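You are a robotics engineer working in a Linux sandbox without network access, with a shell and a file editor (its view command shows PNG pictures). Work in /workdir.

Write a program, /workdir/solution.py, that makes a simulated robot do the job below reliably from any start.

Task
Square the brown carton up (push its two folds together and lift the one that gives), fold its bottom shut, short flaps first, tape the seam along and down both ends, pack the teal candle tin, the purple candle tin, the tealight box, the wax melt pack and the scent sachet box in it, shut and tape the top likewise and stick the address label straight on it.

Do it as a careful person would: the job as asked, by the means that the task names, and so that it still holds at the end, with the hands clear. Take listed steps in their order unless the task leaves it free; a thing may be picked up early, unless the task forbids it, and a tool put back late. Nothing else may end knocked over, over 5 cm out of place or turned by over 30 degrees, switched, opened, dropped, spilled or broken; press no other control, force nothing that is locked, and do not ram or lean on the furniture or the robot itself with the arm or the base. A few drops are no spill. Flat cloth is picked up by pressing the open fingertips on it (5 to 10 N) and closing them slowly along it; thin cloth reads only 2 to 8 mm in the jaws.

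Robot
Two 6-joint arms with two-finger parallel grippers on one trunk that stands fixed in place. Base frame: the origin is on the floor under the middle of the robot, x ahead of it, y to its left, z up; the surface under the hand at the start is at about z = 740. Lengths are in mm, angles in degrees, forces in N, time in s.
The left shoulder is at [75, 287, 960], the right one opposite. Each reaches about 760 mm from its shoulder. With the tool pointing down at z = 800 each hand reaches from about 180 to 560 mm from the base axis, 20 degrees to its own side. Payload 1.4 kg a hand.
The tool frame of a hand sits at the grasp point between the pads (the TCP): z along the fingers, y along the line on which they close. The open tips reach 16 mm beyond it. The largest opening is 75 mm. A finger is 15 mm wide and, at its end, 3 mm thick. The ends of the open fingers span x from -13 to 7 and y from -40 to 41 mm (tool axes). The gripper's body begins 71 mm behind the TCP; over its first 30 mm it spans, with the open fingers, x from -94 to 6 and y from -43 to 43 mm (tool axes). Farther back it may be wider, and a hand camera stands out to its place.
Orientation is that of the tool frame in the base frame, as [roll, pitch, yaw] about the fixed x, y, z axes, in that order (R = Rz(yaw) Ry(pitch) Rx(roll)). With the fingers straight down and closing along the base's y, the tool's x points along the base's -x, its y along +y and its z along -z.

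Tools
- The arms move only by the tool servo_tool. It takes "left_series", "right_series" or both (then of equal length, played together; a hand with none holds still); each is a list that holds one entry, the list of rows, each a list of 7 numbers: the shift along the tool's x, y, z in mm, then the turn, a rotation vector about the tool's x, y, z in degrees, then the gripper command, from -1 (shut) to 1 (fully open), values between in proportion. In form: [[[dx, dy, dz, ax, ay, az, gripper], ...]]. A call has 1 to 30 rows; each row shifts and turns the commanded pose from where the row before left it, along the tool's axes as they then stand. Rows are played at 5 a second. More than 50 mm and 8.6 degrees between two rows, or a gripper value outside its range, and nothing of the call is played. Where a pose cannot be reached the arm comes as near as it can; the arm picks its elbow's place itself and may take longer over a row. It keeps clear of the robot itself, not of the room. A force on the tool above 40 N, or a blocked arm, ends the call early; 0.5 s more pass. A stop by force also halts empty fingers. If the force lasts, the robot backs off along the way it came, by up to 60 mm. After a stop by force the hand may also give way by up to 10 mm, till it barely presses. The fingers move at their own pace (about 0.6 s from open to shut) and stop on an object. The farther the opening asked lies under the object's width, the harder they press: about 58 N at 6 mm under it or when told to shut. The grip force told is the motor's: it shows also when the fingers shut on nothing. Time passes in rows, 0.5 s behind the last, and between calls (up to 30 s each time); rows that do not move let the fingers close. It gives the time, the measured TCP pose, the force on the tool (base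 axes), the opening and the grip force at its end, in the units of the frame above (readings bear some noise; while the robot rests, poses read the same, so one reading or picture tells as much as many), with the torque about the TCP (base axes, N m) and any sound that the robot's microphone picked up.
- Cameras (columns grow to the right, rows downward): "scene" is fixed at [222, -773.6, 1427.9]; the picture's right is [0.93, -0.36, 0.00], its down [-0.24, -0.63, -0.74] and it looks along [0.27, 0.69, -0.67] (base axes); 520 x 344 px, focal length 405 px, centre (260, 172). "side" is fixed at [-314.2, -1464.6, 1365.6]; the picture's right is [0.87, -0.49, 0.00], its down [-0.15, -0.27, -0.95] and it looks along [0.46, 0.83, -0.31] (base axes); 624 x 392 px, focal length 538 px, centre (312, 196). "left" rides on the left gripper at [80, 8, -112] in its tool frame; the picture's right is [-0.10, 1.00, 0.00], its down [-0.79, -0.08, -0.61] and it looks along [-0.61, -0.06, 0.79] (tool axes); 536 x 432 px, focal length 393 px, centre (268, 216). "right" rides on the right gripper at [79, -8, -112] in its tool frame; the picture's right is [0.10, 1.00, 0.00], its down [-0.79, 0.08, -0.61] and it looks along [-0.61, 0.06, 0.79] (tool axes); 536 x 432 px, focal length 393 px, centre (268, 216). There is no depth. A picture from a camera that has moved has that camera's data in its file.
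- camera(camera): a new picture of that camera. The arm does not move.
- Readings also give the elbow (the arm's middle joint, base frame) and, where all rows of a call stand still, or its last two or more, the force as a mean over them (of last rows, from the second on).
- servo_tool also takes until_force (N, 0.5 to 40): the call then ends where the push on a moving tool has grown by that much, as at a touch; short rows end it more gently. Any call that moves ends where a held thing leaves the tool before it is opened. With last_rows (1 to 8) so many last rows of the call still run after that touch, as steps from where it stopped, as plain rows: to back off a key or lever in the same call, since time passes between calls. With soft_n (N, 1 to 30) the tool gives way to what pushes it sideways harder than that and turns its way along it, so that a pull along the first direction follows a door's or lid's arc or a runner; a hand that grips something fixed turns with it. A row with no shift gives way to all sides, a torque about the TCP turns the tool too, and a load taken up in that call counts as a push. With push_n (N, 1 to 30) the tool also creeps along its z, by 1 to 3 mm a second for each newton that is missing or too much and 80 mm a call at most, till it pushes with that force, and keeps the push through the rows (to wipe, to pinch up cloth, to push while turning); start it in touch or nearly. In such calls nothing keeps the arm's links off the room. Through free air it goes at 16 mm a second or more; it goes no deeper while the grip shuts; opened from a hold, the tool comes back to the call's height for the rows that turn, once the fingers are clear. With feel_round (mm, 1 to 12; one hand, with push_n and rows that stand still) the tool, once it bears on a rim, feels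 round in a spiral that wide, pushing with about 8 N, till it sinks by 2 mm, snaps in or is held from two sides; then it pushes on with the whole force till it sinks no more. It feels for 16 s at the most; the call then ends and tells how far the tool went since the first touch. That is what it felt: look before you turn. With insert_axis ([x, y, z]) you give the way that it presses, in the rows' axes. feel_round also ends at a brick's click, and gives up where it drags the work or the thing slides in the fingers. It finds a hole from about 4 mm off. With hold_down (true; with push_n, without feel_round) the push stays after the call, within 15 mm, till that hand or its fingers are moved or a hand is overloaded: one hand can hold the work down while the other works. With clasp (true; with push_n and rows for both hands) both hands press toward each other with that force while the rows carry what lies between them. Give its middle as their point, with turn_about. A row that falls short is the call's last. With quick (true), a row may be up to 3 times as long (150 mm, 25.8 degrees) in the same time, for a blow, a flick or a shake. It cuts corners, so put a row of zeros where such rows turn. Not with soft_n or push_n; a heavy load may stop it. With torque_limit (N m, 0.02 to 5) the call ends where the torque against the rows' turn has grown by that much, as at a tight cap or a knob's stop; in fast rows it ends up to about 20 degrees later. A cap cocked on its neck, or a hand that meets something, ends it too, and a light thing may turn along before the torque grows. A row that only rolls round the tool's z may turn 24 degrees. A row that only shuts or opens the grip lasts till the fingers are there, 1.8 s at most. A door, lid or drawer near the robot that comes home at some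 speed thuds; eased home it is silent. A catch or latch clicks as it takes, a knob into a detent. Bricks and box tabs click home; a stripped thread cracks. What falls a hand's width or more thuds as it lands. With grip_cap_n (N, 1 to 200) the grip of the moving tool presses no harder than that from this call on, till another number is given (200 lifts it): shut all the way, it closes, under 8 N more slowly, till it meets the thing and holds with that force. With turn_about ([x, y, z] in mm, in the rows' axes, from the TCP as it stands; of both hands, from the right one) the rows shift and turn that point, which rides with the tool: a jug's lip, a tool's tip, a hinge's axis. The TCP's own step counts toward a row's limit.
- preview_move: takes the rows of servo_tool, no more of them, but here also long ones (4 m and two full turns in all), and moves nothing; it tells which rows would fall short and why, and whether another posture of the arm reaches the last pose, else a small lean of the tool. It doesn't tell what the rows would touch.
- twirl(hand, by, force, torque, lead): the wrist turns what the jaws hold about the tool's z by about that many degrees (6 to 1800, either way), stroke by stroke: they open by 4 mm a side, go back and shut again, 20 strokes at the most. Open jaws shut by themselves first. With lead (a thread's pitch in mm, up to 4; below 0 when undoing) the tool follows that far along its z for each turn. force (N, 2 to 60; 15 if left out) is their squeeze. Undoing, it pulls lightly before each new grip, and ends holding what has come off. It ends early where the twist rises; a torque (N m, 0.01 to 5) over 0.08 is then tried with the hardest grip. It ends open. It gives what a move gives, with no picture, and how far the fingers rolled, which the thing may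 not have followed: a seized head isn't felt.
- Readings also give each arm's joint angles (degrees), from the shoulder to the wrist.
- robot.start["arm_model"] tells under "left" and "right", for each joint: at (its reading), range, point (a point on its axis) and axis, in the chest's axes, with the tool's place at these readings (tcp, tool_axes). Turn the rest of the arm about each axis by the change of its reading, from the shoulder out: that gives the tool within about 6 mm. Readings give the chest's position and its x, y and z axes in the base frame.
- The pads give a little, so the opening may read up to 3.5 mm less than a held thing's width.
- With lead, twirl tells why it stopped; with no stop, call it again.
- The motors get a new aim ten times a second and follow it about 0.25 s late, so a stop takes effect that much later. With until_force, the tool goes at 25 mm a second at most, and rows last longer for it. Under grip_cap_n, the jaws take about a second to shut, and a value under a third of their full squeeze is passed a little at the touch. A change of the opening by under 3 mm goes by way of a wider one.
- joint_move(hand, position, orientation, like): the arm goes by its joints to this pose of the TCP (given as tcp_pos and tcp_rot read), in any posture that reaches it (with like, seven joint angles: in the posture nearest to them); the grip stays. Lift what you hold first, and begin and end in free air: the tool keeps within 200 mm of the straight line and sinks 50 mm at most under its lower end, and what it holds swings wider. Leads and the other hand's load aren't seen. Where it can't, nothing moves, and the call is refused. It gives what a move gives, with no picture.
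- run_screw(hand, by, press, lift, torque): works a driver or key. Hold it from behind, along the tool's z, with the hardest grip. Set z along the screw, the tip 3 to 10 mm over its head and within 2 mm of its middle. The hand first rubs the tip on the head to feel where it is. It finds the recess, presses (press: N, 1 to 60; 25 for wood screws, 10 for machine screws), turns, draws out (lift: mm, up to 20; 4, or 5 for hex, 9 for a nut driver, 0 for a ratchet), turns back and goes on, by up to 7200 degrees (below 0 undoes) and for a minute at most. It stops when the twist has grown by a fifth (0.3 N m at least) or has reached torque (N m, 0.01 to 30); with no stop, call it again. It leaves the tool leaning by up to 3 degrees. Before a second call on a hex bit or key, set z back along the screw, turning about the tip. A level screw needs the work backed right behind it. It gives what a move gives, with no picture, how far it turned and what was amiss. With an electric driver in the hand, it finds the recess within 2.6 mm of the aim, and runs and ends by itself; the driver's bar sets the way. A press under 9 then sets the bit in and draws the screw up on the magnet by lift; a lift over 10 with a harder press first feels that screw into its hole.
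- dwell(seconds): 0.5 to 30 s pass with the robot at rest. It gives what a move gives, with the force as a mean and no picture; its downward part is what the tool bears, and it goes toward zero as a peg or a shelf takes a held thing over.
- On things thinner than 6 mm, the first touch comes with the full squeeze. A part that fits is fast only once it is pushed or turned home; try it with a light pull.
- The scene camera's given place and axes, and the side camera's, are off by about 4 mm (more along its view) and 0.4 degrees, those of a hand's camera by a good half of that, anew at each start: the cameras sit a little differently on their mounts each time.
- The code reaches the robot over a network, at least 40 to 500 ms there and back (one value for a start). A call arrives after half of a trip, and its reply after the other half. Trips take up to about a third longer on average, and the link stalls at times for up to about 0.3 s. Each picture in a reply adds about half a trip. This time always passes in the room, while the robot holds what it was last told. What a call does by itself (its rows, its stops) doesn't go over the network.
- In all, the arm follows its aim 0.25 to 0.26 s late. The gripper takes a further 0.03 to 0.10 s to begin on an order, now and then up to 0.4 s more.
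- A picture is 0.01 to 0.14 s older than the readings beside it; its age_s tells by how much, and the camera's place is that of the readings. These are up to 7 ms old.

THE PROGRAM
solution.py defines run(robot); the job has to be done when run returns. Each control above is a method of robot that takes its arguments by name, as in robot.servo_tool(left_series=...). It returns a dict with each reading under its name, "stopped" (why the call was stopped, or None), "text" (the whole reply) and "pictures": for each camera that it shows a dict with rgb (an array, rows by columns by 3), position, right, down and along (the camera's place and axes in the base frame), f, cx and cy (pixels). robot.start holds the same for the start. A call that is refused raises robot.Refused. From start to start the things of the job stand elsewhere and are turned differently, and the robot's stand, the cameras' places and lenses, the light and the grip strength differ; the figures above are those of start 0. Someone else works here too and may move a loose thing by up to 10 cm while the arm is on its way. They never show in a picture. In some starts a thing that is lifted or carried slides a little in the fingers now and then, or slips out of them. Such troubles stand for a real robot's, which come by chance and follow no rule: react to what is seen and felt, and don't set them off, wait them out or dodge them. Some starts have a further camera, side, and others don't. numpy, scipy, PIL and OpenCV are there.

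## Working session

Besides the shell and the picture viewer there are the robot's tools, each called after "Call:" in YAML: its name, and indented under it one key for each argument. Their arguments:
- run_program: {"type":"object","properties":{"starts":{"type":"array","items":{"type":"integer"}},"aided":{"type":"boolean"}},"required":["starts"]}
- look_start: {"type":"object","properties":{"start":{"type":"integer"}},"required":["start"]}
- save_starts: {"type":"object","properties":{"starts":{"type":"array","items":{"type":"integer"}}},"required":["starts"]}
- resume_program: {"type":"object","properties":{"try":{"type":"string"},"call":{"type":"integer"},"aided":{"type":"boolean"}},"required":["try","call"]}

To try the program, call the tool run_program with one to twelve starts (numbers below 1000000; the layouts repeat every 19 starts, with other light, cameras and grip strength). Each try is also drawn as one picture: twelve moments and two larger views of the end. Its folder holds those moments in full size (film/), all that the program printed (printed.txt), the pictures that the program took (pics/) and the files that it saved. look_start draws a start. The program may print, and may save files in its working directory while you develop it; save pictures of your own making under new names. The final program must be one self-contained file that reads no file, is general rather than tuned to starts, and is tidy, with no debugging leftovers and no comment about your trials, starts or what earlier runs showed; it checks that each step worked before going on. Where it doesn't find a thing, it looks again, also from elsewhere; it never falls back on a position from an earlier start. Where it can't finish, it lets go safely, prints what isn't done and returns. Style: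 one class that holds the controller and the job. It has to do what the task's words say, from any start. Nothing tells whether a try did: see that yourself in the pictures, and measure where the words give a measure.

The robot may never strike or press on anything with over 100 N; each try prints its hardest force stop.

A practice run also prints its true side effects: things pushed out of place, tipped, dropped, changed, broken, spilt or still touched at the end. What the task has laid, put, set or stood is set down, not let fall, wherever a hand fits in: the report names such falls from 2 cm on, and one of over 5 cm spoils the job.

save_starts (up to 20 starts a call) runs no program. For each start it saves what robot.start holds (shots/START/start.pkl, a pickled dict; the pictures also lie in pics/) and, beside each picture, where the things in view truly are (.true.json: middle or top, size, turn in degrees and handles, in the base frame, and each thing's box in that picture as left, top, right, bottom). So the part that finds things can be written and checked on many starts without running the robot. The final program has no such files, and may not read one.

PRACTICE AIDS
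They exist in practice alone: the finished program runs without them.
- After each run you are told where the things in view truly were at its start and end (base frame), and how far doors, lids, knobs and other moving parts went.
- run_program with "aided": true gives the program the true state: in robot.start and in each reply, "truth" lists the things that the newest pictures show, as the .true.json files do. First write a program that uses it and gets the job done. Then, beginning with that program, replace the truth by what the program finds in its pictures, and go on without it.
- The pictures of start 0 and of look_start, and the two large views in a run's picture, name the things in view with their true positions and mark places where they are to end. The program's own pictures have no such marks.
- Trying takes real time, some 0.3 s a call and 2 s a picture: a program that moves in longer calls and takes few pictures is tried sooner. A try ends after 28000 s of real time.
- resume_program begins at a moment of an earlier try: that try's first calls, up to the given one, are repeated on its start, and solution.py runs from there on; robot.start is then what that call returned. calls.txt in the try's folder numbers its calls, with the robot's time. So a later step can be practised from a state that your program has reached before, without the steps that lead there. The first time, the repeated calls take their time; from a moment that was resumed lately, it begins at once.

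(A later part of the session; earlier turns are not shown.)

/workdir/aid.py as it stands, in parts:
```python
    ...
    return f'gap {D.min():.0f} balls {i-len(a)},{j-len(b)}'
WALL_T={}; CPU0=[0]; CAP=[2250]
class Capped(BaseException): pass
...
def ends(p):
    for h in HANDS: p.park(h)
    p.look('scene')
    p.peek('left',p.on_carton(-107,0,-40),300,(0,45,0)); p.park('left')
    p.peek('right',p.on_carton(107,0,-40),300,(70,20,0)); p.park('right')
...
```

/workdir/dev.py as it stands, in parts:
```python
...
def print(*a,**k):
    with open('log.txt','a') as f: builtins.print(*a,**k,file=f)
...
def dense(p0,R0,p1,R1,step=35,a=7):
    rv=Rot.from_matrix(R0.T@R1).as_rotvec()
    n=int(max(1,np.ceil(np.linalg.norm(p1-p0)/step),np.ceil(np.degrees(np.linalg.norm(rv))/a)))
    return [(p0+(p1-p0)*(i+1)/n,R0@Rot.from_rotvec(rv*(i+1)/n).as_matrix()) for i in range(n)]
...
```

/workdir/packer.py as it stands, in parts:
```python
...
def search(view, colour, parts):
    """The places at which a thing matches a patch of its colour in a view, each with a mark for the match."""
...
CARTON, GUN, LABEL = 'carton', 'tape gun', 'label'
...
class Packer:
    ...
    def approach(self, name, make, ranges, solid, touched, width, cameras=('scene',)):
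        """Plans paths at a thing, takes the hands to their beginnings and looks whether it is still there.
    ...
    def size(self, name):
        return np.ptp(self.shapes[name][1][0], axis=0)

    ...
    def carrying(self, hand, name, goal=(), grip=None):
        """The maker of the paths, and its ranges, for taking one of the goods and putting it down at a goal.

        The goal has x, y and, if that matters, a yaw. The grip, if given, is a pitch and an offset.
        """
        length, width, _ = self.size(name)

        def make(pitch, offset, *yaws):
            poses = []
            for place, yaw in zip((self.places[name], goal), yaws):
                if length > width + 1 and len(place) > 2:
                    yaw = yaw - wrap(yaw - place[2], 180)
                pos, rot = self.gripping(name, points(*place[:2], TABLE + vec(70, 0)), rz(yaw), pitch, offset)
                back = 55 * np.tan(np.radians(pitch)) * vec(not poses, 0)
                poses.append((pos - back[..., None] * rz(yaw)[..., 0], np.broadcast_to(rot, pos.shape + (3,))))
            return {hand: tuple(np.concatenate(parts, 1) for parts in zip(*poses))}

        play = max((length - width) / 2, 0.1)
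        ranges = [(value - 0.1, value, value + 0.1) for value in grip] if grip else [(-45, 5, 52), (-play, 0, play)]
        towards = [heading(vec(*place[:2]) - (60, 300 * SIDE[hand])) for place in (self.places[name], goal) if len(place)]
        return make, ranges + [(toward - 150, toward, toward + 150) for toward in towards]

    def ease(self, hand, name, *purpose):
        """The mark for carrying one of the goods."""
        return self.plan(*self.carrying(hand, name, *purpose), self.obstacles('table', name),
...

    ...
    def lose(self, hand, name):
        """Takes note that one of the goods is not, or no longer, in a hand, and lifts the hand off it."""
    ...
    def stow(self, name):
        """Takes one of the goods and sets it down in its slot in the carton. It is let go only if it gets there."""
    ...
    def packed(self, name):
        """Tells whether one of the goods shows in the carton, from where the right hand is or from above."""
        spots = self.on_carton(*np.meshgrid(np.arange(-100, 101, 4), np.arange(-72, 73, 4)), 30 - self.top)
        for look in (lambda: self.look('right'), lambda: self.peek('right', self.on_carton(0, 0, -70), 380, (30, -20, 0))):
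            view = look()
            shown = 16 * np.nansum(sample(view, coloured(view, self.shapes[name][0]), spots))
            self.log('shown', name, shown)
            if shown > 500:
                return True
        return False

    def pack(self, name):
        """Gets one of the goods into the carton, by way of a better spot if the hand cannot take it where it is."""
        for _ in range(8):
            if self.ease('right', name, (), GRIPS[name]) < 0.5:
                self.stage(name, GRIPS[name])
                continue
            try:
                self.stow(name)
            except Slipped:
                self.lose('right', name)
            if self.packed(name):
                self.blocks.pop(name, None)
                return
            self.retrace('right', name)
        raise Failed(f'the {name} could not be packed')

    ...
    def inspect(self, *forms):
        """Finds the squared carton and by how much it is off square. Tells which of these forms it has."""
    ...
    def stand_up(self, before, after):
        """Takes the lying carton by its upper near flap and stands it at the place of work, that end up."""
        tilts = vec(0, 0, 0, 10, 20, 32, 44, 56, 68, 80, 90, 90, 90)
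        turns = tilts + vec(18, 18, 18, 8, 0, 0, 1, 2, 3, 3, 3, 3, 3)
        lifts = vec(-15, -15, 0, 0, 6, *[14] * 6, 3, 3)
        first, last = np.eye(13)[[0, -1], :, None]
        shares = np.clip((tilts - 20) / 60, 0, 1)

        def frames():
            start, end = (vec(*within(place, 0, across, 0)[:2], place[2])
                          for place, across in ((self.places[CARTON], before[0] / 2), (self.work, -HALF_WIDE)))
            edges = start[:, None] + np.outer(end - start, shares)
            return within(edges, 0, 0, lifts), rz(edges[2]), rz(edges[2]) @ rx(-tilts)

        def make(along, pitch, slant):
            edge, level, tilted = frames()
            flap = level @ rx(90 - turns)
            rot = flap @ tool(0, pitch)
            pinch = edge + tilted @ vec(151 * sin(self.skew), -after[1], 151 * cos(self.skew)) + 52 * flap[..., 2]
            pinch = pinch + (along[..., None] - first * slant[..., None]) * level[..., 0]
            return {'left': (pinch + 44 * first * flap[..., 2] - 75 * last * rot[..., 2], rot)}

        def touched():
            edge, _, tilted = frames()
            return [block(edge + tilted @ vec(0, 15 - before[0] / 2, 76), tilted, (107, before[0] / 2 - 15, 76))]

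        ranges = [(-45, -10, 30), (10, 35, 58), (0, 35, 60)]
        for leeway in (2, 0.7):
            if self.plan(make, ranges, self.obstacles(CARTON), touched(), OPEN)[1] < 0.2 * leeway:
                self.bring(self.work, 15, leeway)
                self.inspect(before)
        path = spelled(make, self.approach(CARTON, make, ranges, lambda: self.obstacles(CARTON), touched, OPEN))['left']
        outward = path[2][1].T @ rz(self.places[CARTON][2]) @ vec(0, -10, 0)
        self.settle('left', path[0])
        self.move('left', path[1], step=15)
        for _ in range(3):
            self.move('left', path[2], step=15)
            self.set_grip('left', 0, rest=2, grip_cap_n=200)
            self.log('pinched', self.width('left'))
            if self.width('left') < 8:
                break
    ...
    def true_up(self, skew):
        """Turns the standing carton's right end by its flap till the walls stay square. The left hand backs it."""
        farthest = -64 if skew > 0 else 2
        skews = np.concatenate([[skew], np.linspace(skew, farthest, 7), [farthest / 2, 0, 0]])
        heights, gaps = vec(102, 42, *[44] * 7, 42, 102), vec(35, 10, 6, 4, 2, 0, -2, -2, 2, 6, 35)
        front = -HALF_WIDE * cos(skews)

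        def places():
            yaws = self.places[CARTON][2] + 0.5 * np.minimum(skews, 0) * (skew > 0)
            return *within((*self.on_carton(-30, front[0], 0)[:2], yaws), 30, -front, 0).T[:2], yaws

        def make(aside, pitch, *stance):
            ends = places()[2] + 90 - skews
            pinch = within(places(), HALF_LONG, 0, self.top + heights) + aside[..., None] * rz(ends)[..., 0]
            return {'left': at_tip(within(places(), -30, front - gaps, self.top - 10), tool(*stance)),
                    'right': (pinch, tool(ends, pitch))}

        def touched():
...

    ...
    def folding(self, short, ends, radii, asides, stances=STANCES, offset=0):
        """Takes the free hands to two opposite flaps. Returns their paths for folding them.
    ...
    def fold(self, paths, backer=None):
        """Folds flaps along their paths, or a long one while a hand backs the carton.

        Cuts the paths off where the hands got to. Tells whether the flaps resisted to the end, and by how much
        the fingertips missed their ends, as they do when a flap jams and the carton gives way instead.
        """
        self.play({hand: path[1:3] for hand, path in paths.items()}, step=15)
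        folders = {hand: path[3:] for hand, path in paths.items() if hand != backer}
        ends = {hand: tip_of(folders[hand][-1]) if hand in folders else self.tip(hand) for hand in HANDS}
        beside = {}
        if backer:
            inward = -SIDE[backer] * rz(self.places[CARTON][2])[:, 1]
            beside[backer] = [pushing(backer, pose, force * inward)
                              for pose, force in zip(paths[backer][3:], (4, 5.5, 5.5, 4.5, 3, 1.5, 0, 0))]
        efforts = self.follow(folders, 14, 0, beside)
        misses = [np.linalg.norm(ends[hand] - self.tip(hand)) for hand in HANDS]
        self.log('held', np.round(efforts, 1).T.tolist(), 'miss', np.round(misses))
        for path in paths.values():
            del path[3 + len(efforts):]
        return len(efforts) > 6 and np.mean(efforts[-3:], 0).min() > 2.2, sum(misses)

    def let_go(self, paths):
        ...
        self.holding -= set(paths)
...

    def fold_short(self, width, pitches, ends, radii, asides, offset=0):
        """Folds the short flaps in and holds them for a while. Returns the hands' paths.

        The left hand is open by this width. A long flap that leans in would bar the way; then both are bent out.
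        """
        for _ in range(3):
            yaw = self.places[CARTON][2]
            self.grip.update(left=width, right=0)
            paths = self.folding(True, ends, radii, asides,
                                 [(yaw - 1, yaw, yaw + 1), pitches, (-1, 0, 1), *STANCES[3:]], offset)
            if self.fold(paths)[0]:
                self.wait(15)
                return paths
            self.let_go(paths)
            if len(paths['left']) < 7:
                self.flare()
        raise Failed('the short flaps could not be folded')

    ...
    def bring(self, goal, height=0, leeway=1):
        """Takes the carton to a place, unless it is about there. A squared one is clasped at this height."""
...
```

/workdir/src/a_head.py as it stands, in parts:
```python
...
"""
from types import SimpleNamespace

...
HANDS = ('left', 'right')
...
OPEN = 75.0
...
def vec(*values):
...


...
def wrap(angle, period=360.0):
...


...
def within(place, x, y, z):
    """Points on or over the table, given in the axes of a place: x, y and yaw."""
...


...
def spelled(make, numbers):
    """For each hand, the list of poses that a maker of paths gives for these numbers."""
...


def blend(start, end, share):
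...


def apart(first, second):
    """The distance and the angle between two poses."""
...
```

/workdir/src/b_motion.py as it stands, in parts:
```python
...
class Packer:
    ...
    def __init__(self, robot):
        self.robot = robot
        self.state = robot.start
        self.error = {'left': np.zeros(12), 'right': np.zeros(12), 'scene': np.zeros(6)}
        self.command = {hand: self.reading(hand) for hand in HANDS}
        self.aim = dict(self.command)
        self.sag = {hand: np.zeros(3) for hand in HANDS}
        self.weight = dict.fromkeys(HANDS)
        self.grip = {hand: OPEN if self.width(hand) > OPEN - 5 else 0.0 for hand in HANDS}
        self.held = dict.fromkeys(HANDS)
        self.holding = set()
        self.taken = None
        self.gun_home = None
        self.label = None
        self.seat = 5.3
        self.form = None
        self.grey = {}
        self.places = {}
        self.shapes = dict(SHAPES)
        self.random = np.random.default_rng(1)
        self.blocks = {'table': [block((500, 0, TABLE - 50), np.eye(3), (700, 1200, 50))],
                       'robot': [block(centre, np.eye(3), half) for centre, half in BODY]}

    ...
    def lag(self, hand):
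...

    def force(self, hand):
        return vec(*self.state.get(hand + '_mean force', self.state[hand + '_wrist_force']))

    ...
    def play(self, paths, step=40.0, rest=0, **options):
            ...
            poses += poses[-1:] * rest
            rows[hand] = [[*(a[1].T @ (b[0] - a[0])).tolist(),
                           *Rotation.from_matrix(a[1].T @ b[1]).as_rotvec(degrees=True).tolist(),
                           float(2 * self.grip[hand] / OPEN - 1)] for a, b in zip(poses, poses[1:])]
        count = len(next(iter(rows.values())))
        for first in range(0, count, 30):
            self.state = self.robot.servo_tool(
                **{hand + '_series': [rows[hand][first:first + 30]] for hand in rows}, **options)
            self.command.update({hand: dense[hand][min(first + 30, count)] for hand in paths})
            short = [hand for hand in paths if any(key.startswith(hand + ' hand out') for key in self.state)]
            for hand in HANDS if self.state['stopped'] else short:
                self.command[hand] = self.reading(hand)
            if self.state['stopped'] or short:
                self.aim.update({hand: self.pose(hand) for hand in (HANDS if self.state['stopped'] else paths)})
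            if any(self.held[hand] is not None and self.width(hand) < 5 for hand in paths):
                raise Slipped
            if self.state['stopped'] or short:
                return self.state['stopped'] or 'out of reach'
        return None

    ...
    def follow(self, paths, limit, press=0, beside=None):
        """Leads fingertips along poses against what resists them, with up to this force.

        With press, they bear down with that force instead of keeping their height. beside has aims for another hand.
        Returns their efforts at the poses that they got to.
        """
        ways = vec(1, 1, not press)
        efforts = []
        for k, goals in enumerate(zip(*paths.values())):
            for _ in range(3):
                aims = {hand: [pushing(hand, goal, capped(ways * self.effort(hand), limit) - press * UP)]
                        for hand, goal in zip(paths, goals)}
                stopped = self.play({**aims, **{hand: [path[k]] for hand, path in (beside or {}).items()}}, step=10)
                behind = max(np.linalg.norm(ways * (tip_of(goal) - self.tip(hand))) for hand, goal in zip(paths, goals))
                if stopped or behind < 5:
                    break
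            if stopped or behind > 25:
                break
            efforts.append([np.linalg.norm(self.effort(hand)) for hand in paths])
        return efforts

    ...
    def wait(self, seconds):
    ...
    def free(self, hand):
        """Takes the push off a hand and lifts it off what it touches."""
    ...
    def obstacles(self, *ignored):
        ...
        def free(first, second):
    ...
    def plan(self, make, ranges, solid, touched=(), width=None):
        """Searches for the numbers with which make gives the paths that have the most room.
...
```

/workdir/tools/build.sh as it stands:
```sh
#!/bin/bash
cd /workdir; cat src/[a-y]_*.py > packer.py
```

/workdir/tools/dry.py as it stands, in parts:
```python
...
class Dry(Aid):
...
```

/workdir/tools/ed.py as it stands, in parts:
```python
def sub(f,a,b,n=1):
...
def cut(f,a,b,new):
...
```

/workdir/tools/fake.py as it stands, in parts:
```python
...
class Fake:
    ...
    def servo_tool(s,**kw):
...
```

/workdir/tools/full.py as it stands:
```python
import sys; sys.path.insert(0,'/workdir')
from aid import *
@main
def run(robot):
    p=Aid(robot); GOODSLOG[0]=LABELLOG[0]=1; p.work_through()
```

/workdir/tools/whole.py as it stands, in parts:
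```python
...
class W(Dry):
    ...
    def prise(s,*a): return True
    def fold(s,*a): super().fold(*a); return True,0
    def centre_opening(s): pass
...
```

View /workdir/view/a.png

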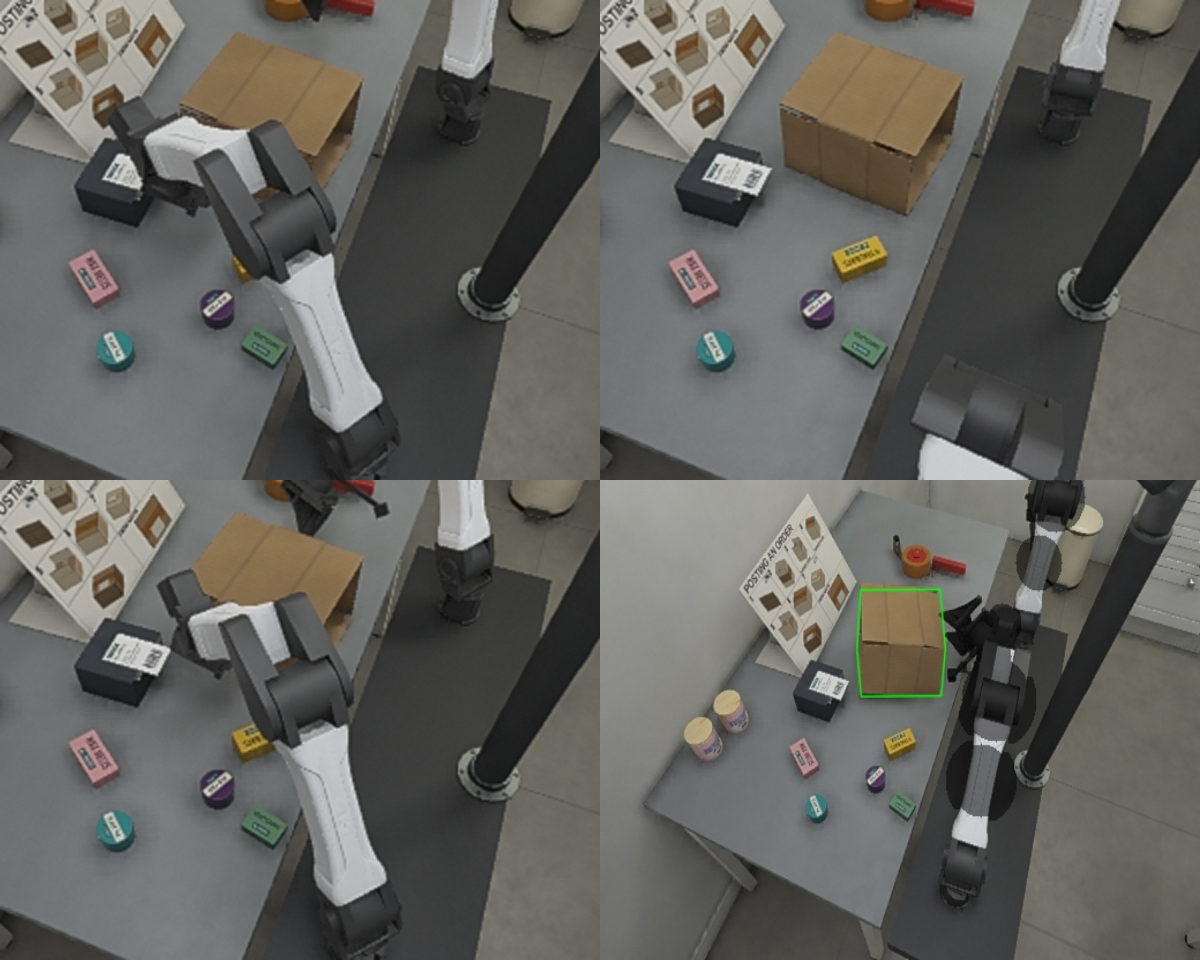

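```bash
cd /workdir; sed -n 1,50p src/e_square.py; sed -n '/def square(self/,$p' src/e_square.py; cat view/t12.py; cat view/t9.py
```

```text
    # Making the carton up

    def free_places(self, name, needs, places, dislike=0):
        """These places, those in front that are near the first and keep some points on the table and clear of things."""
        spots = within(places.T[..., None], *needs)
        room = clearance(spots, 0, self.obstacles('table', name, CARTON, *GOODS))
        overhang = self.front - np.where(needs[2] < 20, spots[..., 0], 999).min(1)
        cost = np.linalg.norm((places - places[0]) * (1, 1, 3), axis=1) + dislike
        return places[(cost + 12 * np.maximum(25 - room, 0) + 4 * np.maximum(overhang, 0)).argsort()]

    def lay_out(self):
        """Chooses the places for the work, for its end and for squaring the carton, and the zone that they take up."""
        turning = np.hstack([area((-80, 80), (-50, 50), 10), area((-100, 100), (-75, 140), 25),
                             area((-150, 150), (-100, 60), 40)])
        taping = np.hstack([turning, area((-220, -110), (-32, 32), 50), area((110, 200), (-32, 32), 40)])
        out = np.clip(self.front - 310, 0, 50)
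        places = grid((400 + out, -160 + out, 0), [(395, 450), (-230, -110), (-1, 1)])
        places[:, 0] -= 0.25 * np.minimum(places[:, 1] + 160, 0)
        places[:, 2] += -56 + 0.06 * (places[:, 0] - 400) + 0.15 * np.minimum(places[:, 1] + 160, 0)
        self.work = self.free_places(CARTON, taping, places)[0]
        self.final = self.free_places(CARTON, taping, grid((435, -200, -64), [(425, 450), (-235, -175), (-67, -62)]))[0]
        gun = area((-170, 165), (-70, 65), 25)
        nearest = max(350, self.front + 60)
        self.ready = self.free_places(GUN, gun, grid((max(400, nearest + 10), -600, 34),
                                                     [(nearest, max(430, nearest + 20)), (-640, -570), (28, 40)]))[0]
        hands = area((-325, 280), (-40, 95), 20)
        self.flat = self.flat_place(hands)
        swept = [within(self.work, *turning), within(self.flat, *hands), within(self.places[GUN], *gun),
                 within(self.ready, *gun), within(self.work, *area((-30, 150), (140, 260), 0))]
        swept += [within(place, *area((-181, 181), (-125, 125), 0)) for place in self.between(self.flat, (0, 0.5, 1)).T]
        self.zone = cKDTree(np.vstack(swept)[:, :2])

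    def flat_place(self, hands):
        """A place at which the hands have room to square the carton, with few of the goods at the points they pass."""
        places = grid((max(self.front + 100, 400), -215, -88), [(285, 435), (-344, -200), (-98, -78)], 7)
        spots = within(places.T[..., None], *hands)
        dislike = 150 * cramped(places.T) + 70 * sum(clearance(spots, 0, self.blocks[name]) < 15 for name in GOODS)
        stances = np.array([(*left, 0, pitch) for left in ((0, 0), (-14, 0), (0, 13), (0, 26), (8, 22))
                            for pitch in (0, 12, 22)]).T[..., None]
        leaning = [area((-158 - height, -158), (60, 115), height) for height in (40, 75)]
        best = None
        for place in self.free_places(CARTON, np.hstack([area((-181, 181), (-60, 125), 10), *leaning]), places, dislike):
            mark = self.rate(self.opening(place)[0](*stances), self.obstacles('table', CARTON, *GOODS),
                             self.blocks['table'], 0).min(0).max()
            if best is None or mark > best[0]:
                best = mark, place
            if mark > 0.55:
                break
        return best[1]
    def square(self):
        """Pushes the flat carton's folds together, lifts the right one and leads it over till the walls stay square.

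        The fingertips meet the folds with their edges, which lets the folds turn. The right fold gives most easily
        when it is met just under its top. Returns whether the carton opened.
        """
        make, ranges = self.opening()
        numbers = self.approach(CARTON, make, ranges, lambda: self.obstacles('table', CARTON),
                                lambda: self.blocks['table'], 0)
        paths = spelled(make, numbers)
        place = self.places[CARTON]
        along = rz(place[2])[:, 0]
        levels = self.feel_level({hand: paths[hand][1] for hand in HANDS})
        self.log('levels', __import__('dev').f1(levels.values()))
        stop, fold = (shifted(paths[hand][1], levels[hand] * UP) for hand in HANDS)
        self.move('left', pushing('left', stop, -3 * UP))
        self.move('right', shifted(fold, 9 * UP), shifted(fold, 3.5 * UP))
        met = self.feel({'right': -5 * along}, 16, 5)
        opened = None
        if met:
            ends = (self.tip('left') - within(place, -184, 0, 0)) @ along, (met['right'] - within(place, 184, 0, 0)) @ along
            fold = shifted(fold, (met['right'] - tip_of(fold)) @ along * along)
            paths = spelled(self.opening(place, ends)[0], numbers)
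            paths['right'] = [shifted(pose, min(levels['right'], 0) * UP) for pose in paths['right']]
            for height, hardest in ((self.seat, 22), (self.seat + 1.3, 25), (self.seat - 1.3, 31)):
                opened = self.prise(stop, shifted(fold, height * UP), hardest, paths)
                self.log('opened', opened, height)
                if opened is not False:
                    break
        if not opened:
            self.seat += bool(met) * (-1 if opened is None else 0.7)
            self.play({hand: [shifted(self.pose(hand), (10 * -SIDE[hand]) * along + height * UP) for height in (5, 70)]
                       for hand in HANDS}, step=15)
            return False
        self.lead_over(paths, along, 5)
        self.places[CARTON] = vec(*within(place, ends[0] - 60, 0, 0)[:2], place[2])
        self.reshape(TUBE)
        return True

    def lead_over(self, paths, along, first):
        """Leads the right fold on from a station of the paths, and well over, since the walls spring back."""
        for k in range(first, 10):
            self.squeeze(paths['left'][k], paths['right'][k], np.interp(OPENING[k], (45, 70), (9, 5)), 3)
        for k in (10, 11):
            self.play({'left': [paths['left'][k]], 'right': [pushing('right', paths['right'][k], -2 * along - 2.5 * UP)]},
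                      step=12)
        self.play({'left': paths['left'][12:14],
                   'right': [pushing('right', pose, -along - 4 * UP) for pose in paths['right'][12:14]]}, step=20)
        self.move('right', *[pushing('right', pose, -3 * UP) for pose in paths['right'][14:17]], step=10)
        self.log('over')
        self.wait(2)
        self.move('right', *paths['right'][17:], step=12)
        self.shift('right', 40 * UP + 30 * along)
        self.log('squared')

    def reopen(self):
        """Leads a carton over once more whose walls have sunk back half way."""
        along = rz(self.places[CARTON][2])[:, 0]
        first = np.clip(np.searchsorted(OPENING[:10], 85 - self.skew) - 1, 2, 8)
        make, ranges = self.opening(vec(*self.on_carton(79, 0, 0)[:2], self.places[CARTON][2]))
        numbers, mark = self.plan(make, ranges, self.obstacles('table', CARTON), self.blocks['table'], 0)
        if mark < -0.6:
            raise Failed('there is no room for the hands at the carton')
        paths = spelled(make, numbers)
        beside = shifted(paths['right'][first], 35 * along - 8 * UP)
        self.gather({'left': paths['left'][0], 'right': shifted(beside, 70 * UP)})
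        level = self.feel_level({'left': paths['left'][1]})['left']
        paths['left'] = [shifted(pose, level * UP) for pose in paths['left']]
        self.move('right', beside, step=15)
        self.lead_over(paths, along, first)
        self.reshape(TUBE)
import sys; sys.path.insert(0,'/workdir/tools')
from dry import *
import glob
class Stop(Exception): pass
p=Dry(sorted(glob.glob('/workdir/runs/107_start31/stand_up@*'))[0][14:-6])
p.blocks={k:v for k,v in p.blocks.items() if k in('table','robot',CARTON)}
def plan(make,ranges,*a):
    ranges=[ranges[0],(10,35,54),ranges[2]]; x,m=Packer.plan(p,make,ranges,*a); raise Stop(f'{m:5.1f}')
p.plan=plan
for yaw in (-98,-88,-78):
  for x in (335,360,385,410,435):
    o=[]
    for y in (-200,-248,-296,-344):
        flat=vec(x,y,yaw); p.places[CARTON]=vec(*within(flat,-70,0,0)[:2],yaw); p.reshape(TUBE)
        try: p.stand_up(TUBE,UPENDED)
        except Stop as e: o.append(str(e))
    print(yaw,x,*o,flush=True)
import sys; sys.path.insert(0,'/workdir/tools')
from dry import *
import glob,time
seen=set()
for f in sorted(glob.glob('/workdir/runs/10[0-6]_*/survey.state')+glob.glob('/workdir/runs/09*/survey.state'),reverse=True):
    n=int(f.split('start')[1].split('/')[0])
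    if n%19 in seen: continue
    seen.add(n%19); p=Dry(f[14:-6]); old=p.flat; t=time.time(); p.lay_out(); print(n%19,old.round(),p.flat.round(),f'{time.time()-t:.0f}s',flush=True)
```

```bash
cd /workdir; cat > solution.py <<'EOF'
def run(robot):
    def show(t,s):
        print(t, s['time_s'], s['left_tcp_pos'], s['right_tcp_pos'], s['stopped'], {k[:5]:v for k,v in s.items() if 'reach' in k})
    show('start',robot.start)
    s=robot.servo_tool(left_series=[[[0,0,30,0,0,0,1]]*5]); show('down150',s)
    s=robot.servo_tool(left_series=[[[20,0,0,0,0,0,1]]*10],right_series=[[[0,-10,0,0,0,0,1]]*10]); show('both',s)
    s=robot.servo_tool(left_series=[[[0,0,0,0,0,0,1]]*3],right_series=[[[0,0,0,0,0,0,1]]*3]); show('still',s)
    s=robot.servo_tool(left_series=[[[-20,0,-15,0,0,0,1]]*8]); show('fwd160 up120',s)
    s=robot.servo_tool(left_series=[[[0,-20,0,0,0,0,1]]*14],right_series=[[[0,10,0,0,0,0,1]]*14]); show('together',s)
    s=robot.servo_tool(left_series=[[[0,0,0,0,0,0,1]]*3],right_series=[[[0,0,0,0,0,0,1]]*3]); show('still',s)
    s=robot.servo_tool(left_series=[[[0,20,0,0,0,0,1]]*5]); show('left100',s)
    s=robot.servo_tool(left_series=[[[-30,0,0,0,0,0,1]]*14]); show('far',s)
    s=robot.servo_tool(left_series=[[[30,0,0,0,0,0,1]]*5]); show('back150',s)
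EOF
```

```text
(no output)
```

Call:
run_program:
  starts: [0]
  aided: true

```text
start 0: the program ran to its end; ended at 14 s after 9 calls; force stops 0; side effects: none; picture: runs/113_start0/film.png
truly, at the start (base frame, mm): brown carton middle [471.0, -198.0, 742.0], turned -90.0 degrees; candle tin middle [322.0, 179.0, 759.0], turned 124.0 degrees; brown carton inside top [427.0, -198.0, 818.0], turned -90.0 degrees; candle tin middle [620.0, -54.0, 759.0], turned -35.0 degrees; tealight box middle [451.0, 22.0, 758.0], turned 11.0 degrees; wax melt pack middle [431.0, 267.0, 752.0], turned -58.0 degrees; scent sachet box middle [311.0, -8.0, 751.0], turned -95.0 degrees; address label middle [563.0, 68.0, 815.0], turned -92.0 degrees; brown carton left bottom flap middle [386.0, -168.0, 748.0], turned to 0.0 degrees (shut 90.0, open 0.0); brown carton front bottom flap middle [382.0, -198.0, 742.0], turned to 0.0 degrees (shut 90.0, open 0.0); brown carton left wall middle [471.0, -168.0, 748.0], turned to 2.0 degrees (shut 90.0, open 0.0); brown carton back bottom flap middle [383.0, -348.0, 751.0], turned to 0.0 degrees (shut 90.0, open 0.0); brown carton right bottom flap middle [387.0, -378.0, 744.0], turned to -0.0 degrees (shut 90.0, open 0.0); brown carton back wall middle [472.0, -348.0, 751.0], turned to 178.0 degrees (shut 90.0, open 0.0); brown carton left top flap middle [556.0, -167.0, 748.0], turned to 0.0 degrees (shut 90.0, open 0.0); brown carton right wall middle [472.0, -378.0, 744.0], turned to 2.0 degrees (shut 90.0, open 0.0)
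truly, at the end (base frame, mm): brown carton middle [471.0, -198.0, 742.0], turned -90.0 degrees; candle tin middle [322.0, 179.0, 759.0], turned 124.0 degrees; brown carton inside top [427.0, -198.0, 818.0], turned -90.0 degrees; candle tin middle [620.0, -54.0, 759.0], turned -35.0 degrees; tealight box middle [451.0, 22.0, 758.0], turned 11.0 degrees; wax melt pack middle [431.0, 267.0, 752.0], turned -58.0 degrees; scent sachet box middle [311.0, -8.0, 751.0], turned -95.0 degrees; address label middle [563.0, 68.0, 815.0], turned -92.0 degrees; brown carton left bottom flap middle [386.0, -168.0, 748.0], turned to 0.0 degrees (shut 90.0, open 0.0); brown carton front bottom flap middle [382.0, -198.0, 742.0], turned to 0.0 degrees (shut 90.0, open 0.0); brown carton left wall middle [471.0, -168.0, 748.0], turned to 2.0 degrees (shut 90.0, open 0.0); brown carton back bottom flap middle [383.0, -348.0, 751.0], turned to 0.0 degrees (shut 90.0, open 0.0); brown carton right bottom flap middle [387.0, -378.0, 744.0], turned to -0.0 degrees (shut 90.0, open 0.0); brown carton back wall middle [472.0, -348.0, 751.0], turned to 178.0 degrees (shut 90.0, open 0.0); brown carton left top flap middle [556.0, -167.0, 748.0], turned to 0.0 degrees (shut 90.0, open 0.0); brown carton right wall middle [472.0, -378.0, 744.0], turned to 2.0 degrees (shut 90.0, open 0.0)
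truly, parts that move: brown carton left bottom flap turns from 90 (shut) to 0 (open) degrees: 0 at the start, 0 to 0 on the way, 0 at the end; brown carton front bottom flap turns from 90 (shut) to 0 (open) degrees: 0 at the start, 0 to 0 on the way, 0 at the end; brown carton left wall turns from 90 (shut) to 0 (open) degrees: 2 at the start, 2 to 2 on the way, 2 at the end; brown carton back bottom flap turns from 90 (shut) to 0 (open) degrees: 0 at the start, 0 to 0 on the way, 0 at the end; brown carton right bottom flap turns from 90 (shut) to 0 (open) degrees: -0 at the start, -0 to -0 on the way, -0 at the end; brown carton back wall turns from 90 (shut) to 0 (open) degrees: 178 at the start, 178 to 178 on the way, 178 at the end; brown carton left top flap turns from 90 (shut) to 0 (open) degrees: 0 at the start, 0 to 0 on the way, 0 at the end; brown carton right wall turns from 90 (shut) to 0 (open) degrees: 2 at the start, 2 to 2 on the way, 2 at the end
start 0.0 [259.3, 85.2, 1013.9] [336.6, -206.0, 987.2] None {}
down150 1.6 [259.9, 83.8, 864.9] [336.5, -205.9, 987.2] None {}
both 3.3 [171.3, 84.1, 864.3] [336.5, -256.4, 986.8] None {'left ': "row 5 (row 5: the arm would meet the robot's body; short by 13.0 mm and 0.0 degrees)"}
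still 4.5 [171.3, 84.1, 864.3] [336.5, -256.4, 986.8] None {}
fwd160 up120 6.8 [332.6, 85.4, 983.7] [336.4, -256.4, 986.7] None {}
together 8.4 [330.6, 5.3, 982.5] [336.7, -205.7, 987.2] None {'left ': 'row 5 (row 5: joint 4 at its end (1 is at the shoulder); short by 21.0 mm and 0.0 degrees)'}
still 9.7 [330.5, 5.3, 982.4] [336.7, -205.4, 987.2] None {}
left100 11.3 [330.5, 105.6, 980.1] [336.7, -205.4, 987.3] None {}
far 12.6 [404.3, 105.6, 981.3] [336.8, -205.4, 987.3] None {'left ': 'row 3 (row 3: joint 4 at its end (1 is at the shoulder); short by 18.0 mm and 0.0 degrees)'}
back150 14.2 [251.9, 107.2, 978.7] [336.8, -205.3, 987.3] None {}
```

```bash
cd /workdir; sed -n '/^def blend/,/^def [a-z]/p;/^def apart/,/^def [b-z]/p' src/a_head.py; cat > view/p20.py <<'EOF'
import sys; sys.path.insert(0,'/workdir/tools')
from ed import *
sub('a_head','from types import SimpleNamespace','import re\nfrom types import SimpleNamespace')
cut('b_motion',"            self.command.update({hand: dense[hand][min(first + 30, count)] for hand in paths})","            if self.state['stopped'] or short:\n                self.aim.update",
"""            short = self.shortfalls()
            played = min([30, count - first] + [row for row, _ in short.values()])
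            self.command.update({hand: dense[hand][first + played] for hand in paths})
            for hand, (_, gaps) in short.items():
                target, reading = self.command[hand], self.reading(hand)
                shares = np.minimum(gaps / np.maximum(apart(target, reading), 0.1), 1)
                self.command[hand] = blend(target, reading, shares[0])[0], blend(target, reading, shares[1])[1]
            if self.state['stopped']:
                self.command = {hand: self.reading(hand) for hand in HANDS}
""")
sub('b_motion',"    def force(self, hand):","""    def shortfalls(self):
        \"\"\"For each hand that could not go all the way, the row that ended the call and the mm and degrees it lacked.\"\"\"
        found = {}
        for key, text in self.state.items():
            if 'hand out of reach' in key:
                row, *gaps = re.search(r'(\\d+)(?:.*short by ([\\d.]+) mm and ([\\d.]+))?', text).groups(999)
                found[key.split()[0]] = int(row), np.array(gaps, float)
        return found

    def force(self, hand):""")
# goods
sub('d_goods',"""        length, width, _ = self.size(name)

        def make(pitch, offset, *yaws):
            poses = []
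            for place, yaw in zip((self.places[name], goal), yaws):
                if length > width + 1 and len(place) > 2:
                    yaw = yaw - wrap(yaw - place[2], 180)
""","""        length, width, _ = self.size(name)
        planned = self.places[name], goal

        def make(pitch, offset, *yaws):
            poses = []
            for place, first, yaw in zip((self.places[name], goal), planned, yaws):
                if length > width + 1 and len(place) > 2:
                    yaw = yaw - wrap(yaw - first[2], 180) + wrap(place[2] - first[2], 180)
""")
sub('d_goods',"""            try:
                self.stow(name)
            except Slipped:
                self.lose('right', name)
            if self.packed(name):
""","""            self.taken = None
            try:
                self.stow(name)
            except Slipped:
                self.lose('right', name)
            if self.taken and self.packed(name):
""")
sub('d_goods',"            if shown > 500:","            if shown > (500 if 'tin' in name else 850):")
# stand_up
sub('e_square',"""        shares = np.clip((tilts - 20) / 60, 0, 1)

        def frames():""","""        shares = np.clip((tilts - 20) / 60, 0, 1)
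        run = 44

        def frames():""")
sub('e_square',"(pinch + 44 * first * flap[..., 2]","(pinch + run * first * flap[..., 2]")
cut('e_square',"        ranges = [(-45, -10, 30), (10, 35, 58), (0, 35, 60)]","        outward = path[2][1].T",
"""        def ease():
            return self.plan(make, ranges, self.obstacles(CARTON), touched(), OPEN)[1]

        ranges = [(-45, -10, 30), (10, 35, 58), (0, 35, 60)]
        for leeway in (2, 0.7):
            if ease() < 0.2 * leeway:
                self.bring(vec(*within(self.work, 0, 14, 0)[:2], self.work[2]), 15, leeway)
                self.inspect(before)
        run += 12 * np.clip(ease(), 0, 1)
        path = spelled(make, self.approach(CARTON, make, ranges, lambda: self.obstacles(CARTON), touched, OPEN))['left']
        if self.lag('left')[2] < -13:
            self.log('landed', self.lag('left'))
            self.free('left')
            return
""")
# true_up
sub('e_square',"""        skews = np.concatenate([[skew], np.linspace(skew, farthest, 7), [farthest / 2, 0, 0]])
        heights, gaps = vec(102, 42, *[44] * 7, 42, 102), vec(35, 10, 6, 4, 2, 0, -2, -2, 2, 6, 35)
""","""        skews = np.concatenate([[skew], np.linspace(skew, farthest, 7), [farthest / 2, 0, 0, 0]])
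        heights, gaps = vec(102, 42, *[44] * 7, 42, 102, 110), vec(35, 10, 6, 4, 2, 0, -2, -2, 2, 6, 40, 50)
        backing = self.top + vec(*[-10] * 11, 90)
""")
sub('e_square',"front - gaps, self.top - 10)","front - gaps, backing)")
# long flaps
sub('f_carton',"""        Cuts the paths off where the hands got to. Tells whether the flaps resisted to the end, and by how much
        the fingertips missed their ends, as they do when a flap jams and the carton gives way instead.
""","""        Cuts the paths off where the hands got to. Tells how hard the flaps resisted toward the end, and by how much
        the fingertips missed their ends, as they do when a flap jams and the carton gives way instead.
""")
sub('f_carton',"        return len(efforts) > 6 and np.mean(efforts[-3:], 0).min() > 2.2, sum(misses)",
"        return np.mean(efforts[-5 if len(folders) == 1 else -3:], 0).min() if len(efforts) > 6 else 0, sum(misses)")
sub('f_carton',"            if self.fold(paths)[0]:","            if self.fold(paths)[0] > 2.2:")
sub('f_carton',"""        for _ in range(3):
            paths = self.folding(False, ends, radii, asides)
            held, miss = self.fold(paths, None if self.holding else HANDS[ends.index(0)])
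            self.wait(8 if held and miss < 36 else 0.5)
            self.let_go(paths)
            if miss >= 36:
                break
            if held:
""","""        for least in (3.2, 2.6, 2.2):
            paths = self.folding(False, ends, radii, asides)
            resistance, miss = self.fold(paths, None if self.holding else HANDS[ends.index(0)])
            self.wait(8 if resistance > least and miss < 36 else 0.5)
            self.let_go(paths)
            if miss >= 36:
                break
            if resistance > least:
""")
EOF
cat tools/ed.py; python3 view/p20.py; tools/build.sh; sed -n '/def play/,/def move/p' src/b_motion.py | tail -22; grep -n "self.taken" src/*.py; grep -h "held \[\[[^]]*\]\] miss" runs/10[3-8]_*/log.txt | sed -E 's/.*held \[\[([^]]*)\]\] miss.*/\1/' | python3 -c "
import sys,numpy as np
v=[np.array(eval(l),float,ndmin=1) for l in sys.stdin]
print(sorted(round(x[-5:].mean(),1) for x in v if len(x)>6))"
```

```text
def blend(start, end, share):
    step = Rotation.from_matrix(start[1].T @ end[1]).as_rotvec()
    return start[0] + (end[0] - start[0]) * share, start[1] @ Rotation.from_rotvec(step * share).as_matrix()


def apart(first, second):
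def apart(first, second):
    """The distance and the angle between two poses."""
    return (np.linalg.norm(first[0] - second[0]),
            np.degrees(Rotation.from_matrix(first[1].T @ second[1]).magnitude()))


def forward(hand, joints):
def sub(f,a,b,n=1):
    f='/workdir/src/'+f.removesuffix('.py')+'.py'; s=open(f).read(); assert s.count(a)==n,(f,a,s.count(a)); open(f,'w').write(s.replace(a,b))
def cut(f,a,b,new):
    "replaces from a up to (not including) b; b None: to the end"
    f='/workdir/src/'+f.removesuffix('.py')+'.py'; s=open(f).read(); assert s.count(a)==1,(f,a,s.count(a)); i=s.index(a); j=len(s) if b is None else s.index(b,i+1); open(f,'w').write(s[:i]+new+s[j:])
        count = len(next(iter(rows.values())))
        for first in range(0, count, 30):
            self.state = self.robot.servo_tool(
                **{hand + '_series': [rows[hand][first:first + 30]] for hand in rows}, **options)
            short = self.shortfalls()
            played = min([30, count - first] + [row for row, _ in short.values()])
            self.command.update({hand: dense[hand][first + played] for hand in paths})
            for hand, (_, gaps) in short.items():
                target, reading = self.command[hand], self.reading(hand)
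                shares = np.minimum(gaps / np.maximum(apart(target, reading), 0.1), 1)
                self.command[hand] = blend(target, reading, shares[0])[0], blend(target, reading, shares[1])[1]
            if self.state['stopped']:
                self.command = {hand: self.reading(hand) for hand in HANDS}
            if self.state['stopped'] or short:
                self.aim.update({hand: self.pose(hand) for hand in (HANDS if self.state['stopped'] else paths)})
            if any(self.held[hand] is not None and self.width(hand) < 5 for hand in paths):
                raise Slipped
            if self.state['stopped'] or short:
                return self.state['stopped'] or 'out of reach'
        return None

    def move(self, hand, *poses, **options):
src/b_motion.py:22:        self.taken = None
src/d_goods.py:83:        self.taken = name, path[1]
src/d_goods.py:258:            self.taken = None
src/d_goods.py:263:            if self.taken and self.packed(name):
src/h_job.py:102:                name, pose = self.taken
[np.float64(2.5), np.float64(3.8), np.float64(3.8), np.float64(3.8), np.float64(3.9), np.float64(4.0), np.float64(4.0), np.float64(4.1), np.float64(4.2), np.float64(4.3), np.float64(4.3), np.float64(4.4), np.float64(4.5), np.float64(4.6), np.float64(4.6), np.float64(4.6), np.float64(4.7), np.float64(4.7), np.float64(4.7), np.float64(4.8), np.float64(4.9), np.float64(4.9), np.float64(5.0), np.float64(5.0), np.float64(5.1), np.float64(5.1), np.float64(5.2), np.float64(5.2), np.float64(5.2), np.float64(5.2), np.float64(5.2), np.float64(5.3), np.float64(5.3), np.float64(5.3), np.float64(5.4), np.float64(5.4), np.float64(5.4), np.float64(5.5), np.float64(5.6), np.float64(5.6), np.float64(5.7), np.float64(5.7), np.float64(5.7), np.float64(5.8), np.float64(5.8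), np.float64(5.8), np.float64(5.8), np.float64(5.8), np.float64(5.8), np.float64(5.9), np.float64(5.9), np.float64(5.9), np.float64(6.0), np.float64(6.0), np.float64(6.0), np.float64(6.0), np.float64(6.0), np.float64(6.0), np.float64(6.0), np.float64(6.1), np.float64(6.1), np.float64(6.1), np.float64(6.1), np.float64(6.2), np.float64(6.3), np.float64(6.4), np.float64(6.4), np.float64(6.6), np.float64(6.6), np.float64(6.6), np.float64(6.6), np.float64(6.7), np.float64(6.7), np.float64(6.8), np.float64(6.8), np.float64(6.8), np.float64(7.0), np.float64(7.0), np.float64(7.0), np.float64(7.1), np.float64(7.1), np.float64(7.1), np.float64(7.3), np.float64(7.3), np.float64(7.3), np.float64(7.4), np.float64(7.5), np.float64(8.0), np.float64(8.6), np.float64(11.3), np.float64(12.0), np.float64(13.3), np.float64(14.7)]
```

```bash
cd /workdir; cat > view/t21.py <<'EOF'
import sys; sys.path.insert(0,'/workdir/tools')
from dry import *
import glob
for f in sorted(glob.glob('/workdir/runs/10[5-8]_*/true_up@*'))[:8]:
    p=Dry(f[14:-6]); print(f[14:], p.places[CARTON].round(), round(p.skew))
    try: p.true_up(p.skew)
    except Exception as e: print('EXC',repr(e))
EOF
(cd /tmp; timeout 300 python3 /workdir/view/t21.py | cut -c1-170 | head -40) & (tools/w.sh 15 2 7 0 | grep -v slack | grep -E "stand_up|EXC|rror|trouble|done|Gave" | uniq | head -40); wait; cat tools/w.sh
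```

```text
105_start21/true_up@202.state [ 430. -251.  -65.] 10
202 plan true_up 0.92 [  8.  33. -90.  65.  52.] 0.6s
105_start41/true_up@258.state [ 411. -198.  -61.] 12
258 plan true_up 0.90 [  8.  34. -93.  52.  55.] 0.8s
107_start22/true_up@236.state [ 403. -195.  -62.] 9
236 plan true_up 0.91 [ 10.  35. -91.  51.  52.] 1.3s
107_start41/true_up@209.state [ 433. -220.  -47.] 15
209 plan true_up -0.10 [  1.  41. -98.  65.  70.] 3.8s
    why left slack 26@11 q[ 79.  47.  69. -12. 142. -13.]; solid 84 table ball -10 moment 0; touched -1 0 ball -17 moment 2; gap 7@11
    why right slack 7@7 q[ -24.   24.   83.   81.   50. -101.]; solid 138 poster ball -49 moment 9; touched 3 0 ball -36 moment 7; gap 7@11
108_start78/true_up@297.state [ 419. -261.  -64.] 15
297 plan true_up 0.72 [ 10.  38. -94.  65.  56.] 1.3s
108_start78/true_up@325.state [ 413. -259.  -65.] 15
325 plan true_up 0.71 [  9.  38. -94.  62.  53.] 1.2s
108_start78/true_up@421.state [ 413. -233.  -65.] -9
421 plan true_up 0.91 [ -7.  49. -99.  50.  62.] 0.5s
108_start82/true_up@229.state [ 410. -176.  -55.] 13
229 plan true_up 0.65 [ 10.  39. -95.  48.  61.] 1.3s
Gave up: the short flaps could not be folded. Not done: fold the bottom's short flaps and far flap; fold the bottom's near flap; tape the bottom; stand the carton upright; pack the teal candle tin; pack the purple candle
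   |square stand_up:0.14 
Gave up: the short flaps could not be folded. Not done: fold the bottom's short flaps and far flap; fold the bottom's near flap; tape the bottom; stand the carton upright; pack the teal candle tin; pack the purple candle
   |square stand_up:-1.26 
Gave up: the short flaps could not be folded. Not done: fold the bottom's short flaps and far flap; fold the bottom's near flap; tape the bottom; stand the carton upright; pack the teal candle tin; pack the purple candle
#!/bin/bash
cd /workdir; tools/build.sh; export OMP_NUM_THREADS=1; A=(); B=(); k=0; for s in "$@"; do if ((k++%2)); then B+=($s); else A+=($s); fi; done
python tools/whole.py ${A[@]} > view/w1.txt 2>&1 & python tools/whole.py ${B[@]} > view/w2.txt 2>&1; wait
cat view/w1.txt view/w2.txt | grep -v -E '^ *$|^ +[~^]+$' | sed 's/fake: out of range/OOR/' | uniq -w 8 | cut -c1-220
```

```bash
cd /workdir; grep -n "fold" tools/whole.py; sed -i 's/return True,0/return 9,0/; s/return True, 0/return 9,0/' tools/whole.py;  grep -n "fold" -A1 tools/whole.py | head
```

```text
45:    def fold(s,*a): super().fold(*a); return True,0
45:    def fold(s,*a): super().fold(*a); return 9,0
46-    def centre_opening(s): pass
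```

```bash
cd /workdir; timeout 200 tools/w.sh 15 2 7 0 | grep -v slack | uniq | head -50
```

```text
The job is done.
15 flat [ 385. -344.  -91.] work [ 412. -230.  -65.] final [ 425. -228.  -62.] 22s
   |square stand_up:0.14 
 |upend folding:0.24 |far |shut |tape |upright |goods |near2 |shut2 hold_aside:0.36 |tape2 |laid |label |gun
The job is done.
7 flat [ 435. -215.  -88.] work [ 434. -126.  -54.] final [ 435. -200.  -64.] 22s
   |square |upend folding:0.42 |far |shut handling:0.50 handling:0.50 |tape |upright |teal carrying:0.54 |purple |tealight |wax |scent |end
The job is done.
2 flat [ 285. -248.  -98.] work [ 412. -230.  -65.] final [ 425. -220.  -65.] 32s
   |square stand_up:-1.26 
 shove:0.27 |upend folding:0.27 |far |shut handling:-4.71 
 handling:0.05 
 hold_aside:0.46 |tape |upright |goods |near2 |shut2 |tape2 |laid |label handling:-4.70 
 handling:0.14 
 |gun
The job is done.
0 flat [ 385. -224.  -91.] work [ 400. -160.  -56.] final [ 435. -200.  -64.] 25s
   |square |upend folding:0.44 |far |shut |tape |upright |goods |end
```

```bash
cd /workdir; sed -i 's/CAP=\[2250\]/CAP=[2350]/' aid.py; tools/build.sh; cp tools/full.py solution.py; python3 tools/final.py; grep -n "self.log\|imwrite\|self.save\|first=" final.py; python3 -m pyflakes final.py 2>&1 | head
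```

```text
2509 lines; over 120: 10
python3.13: No module named pyflakes
```

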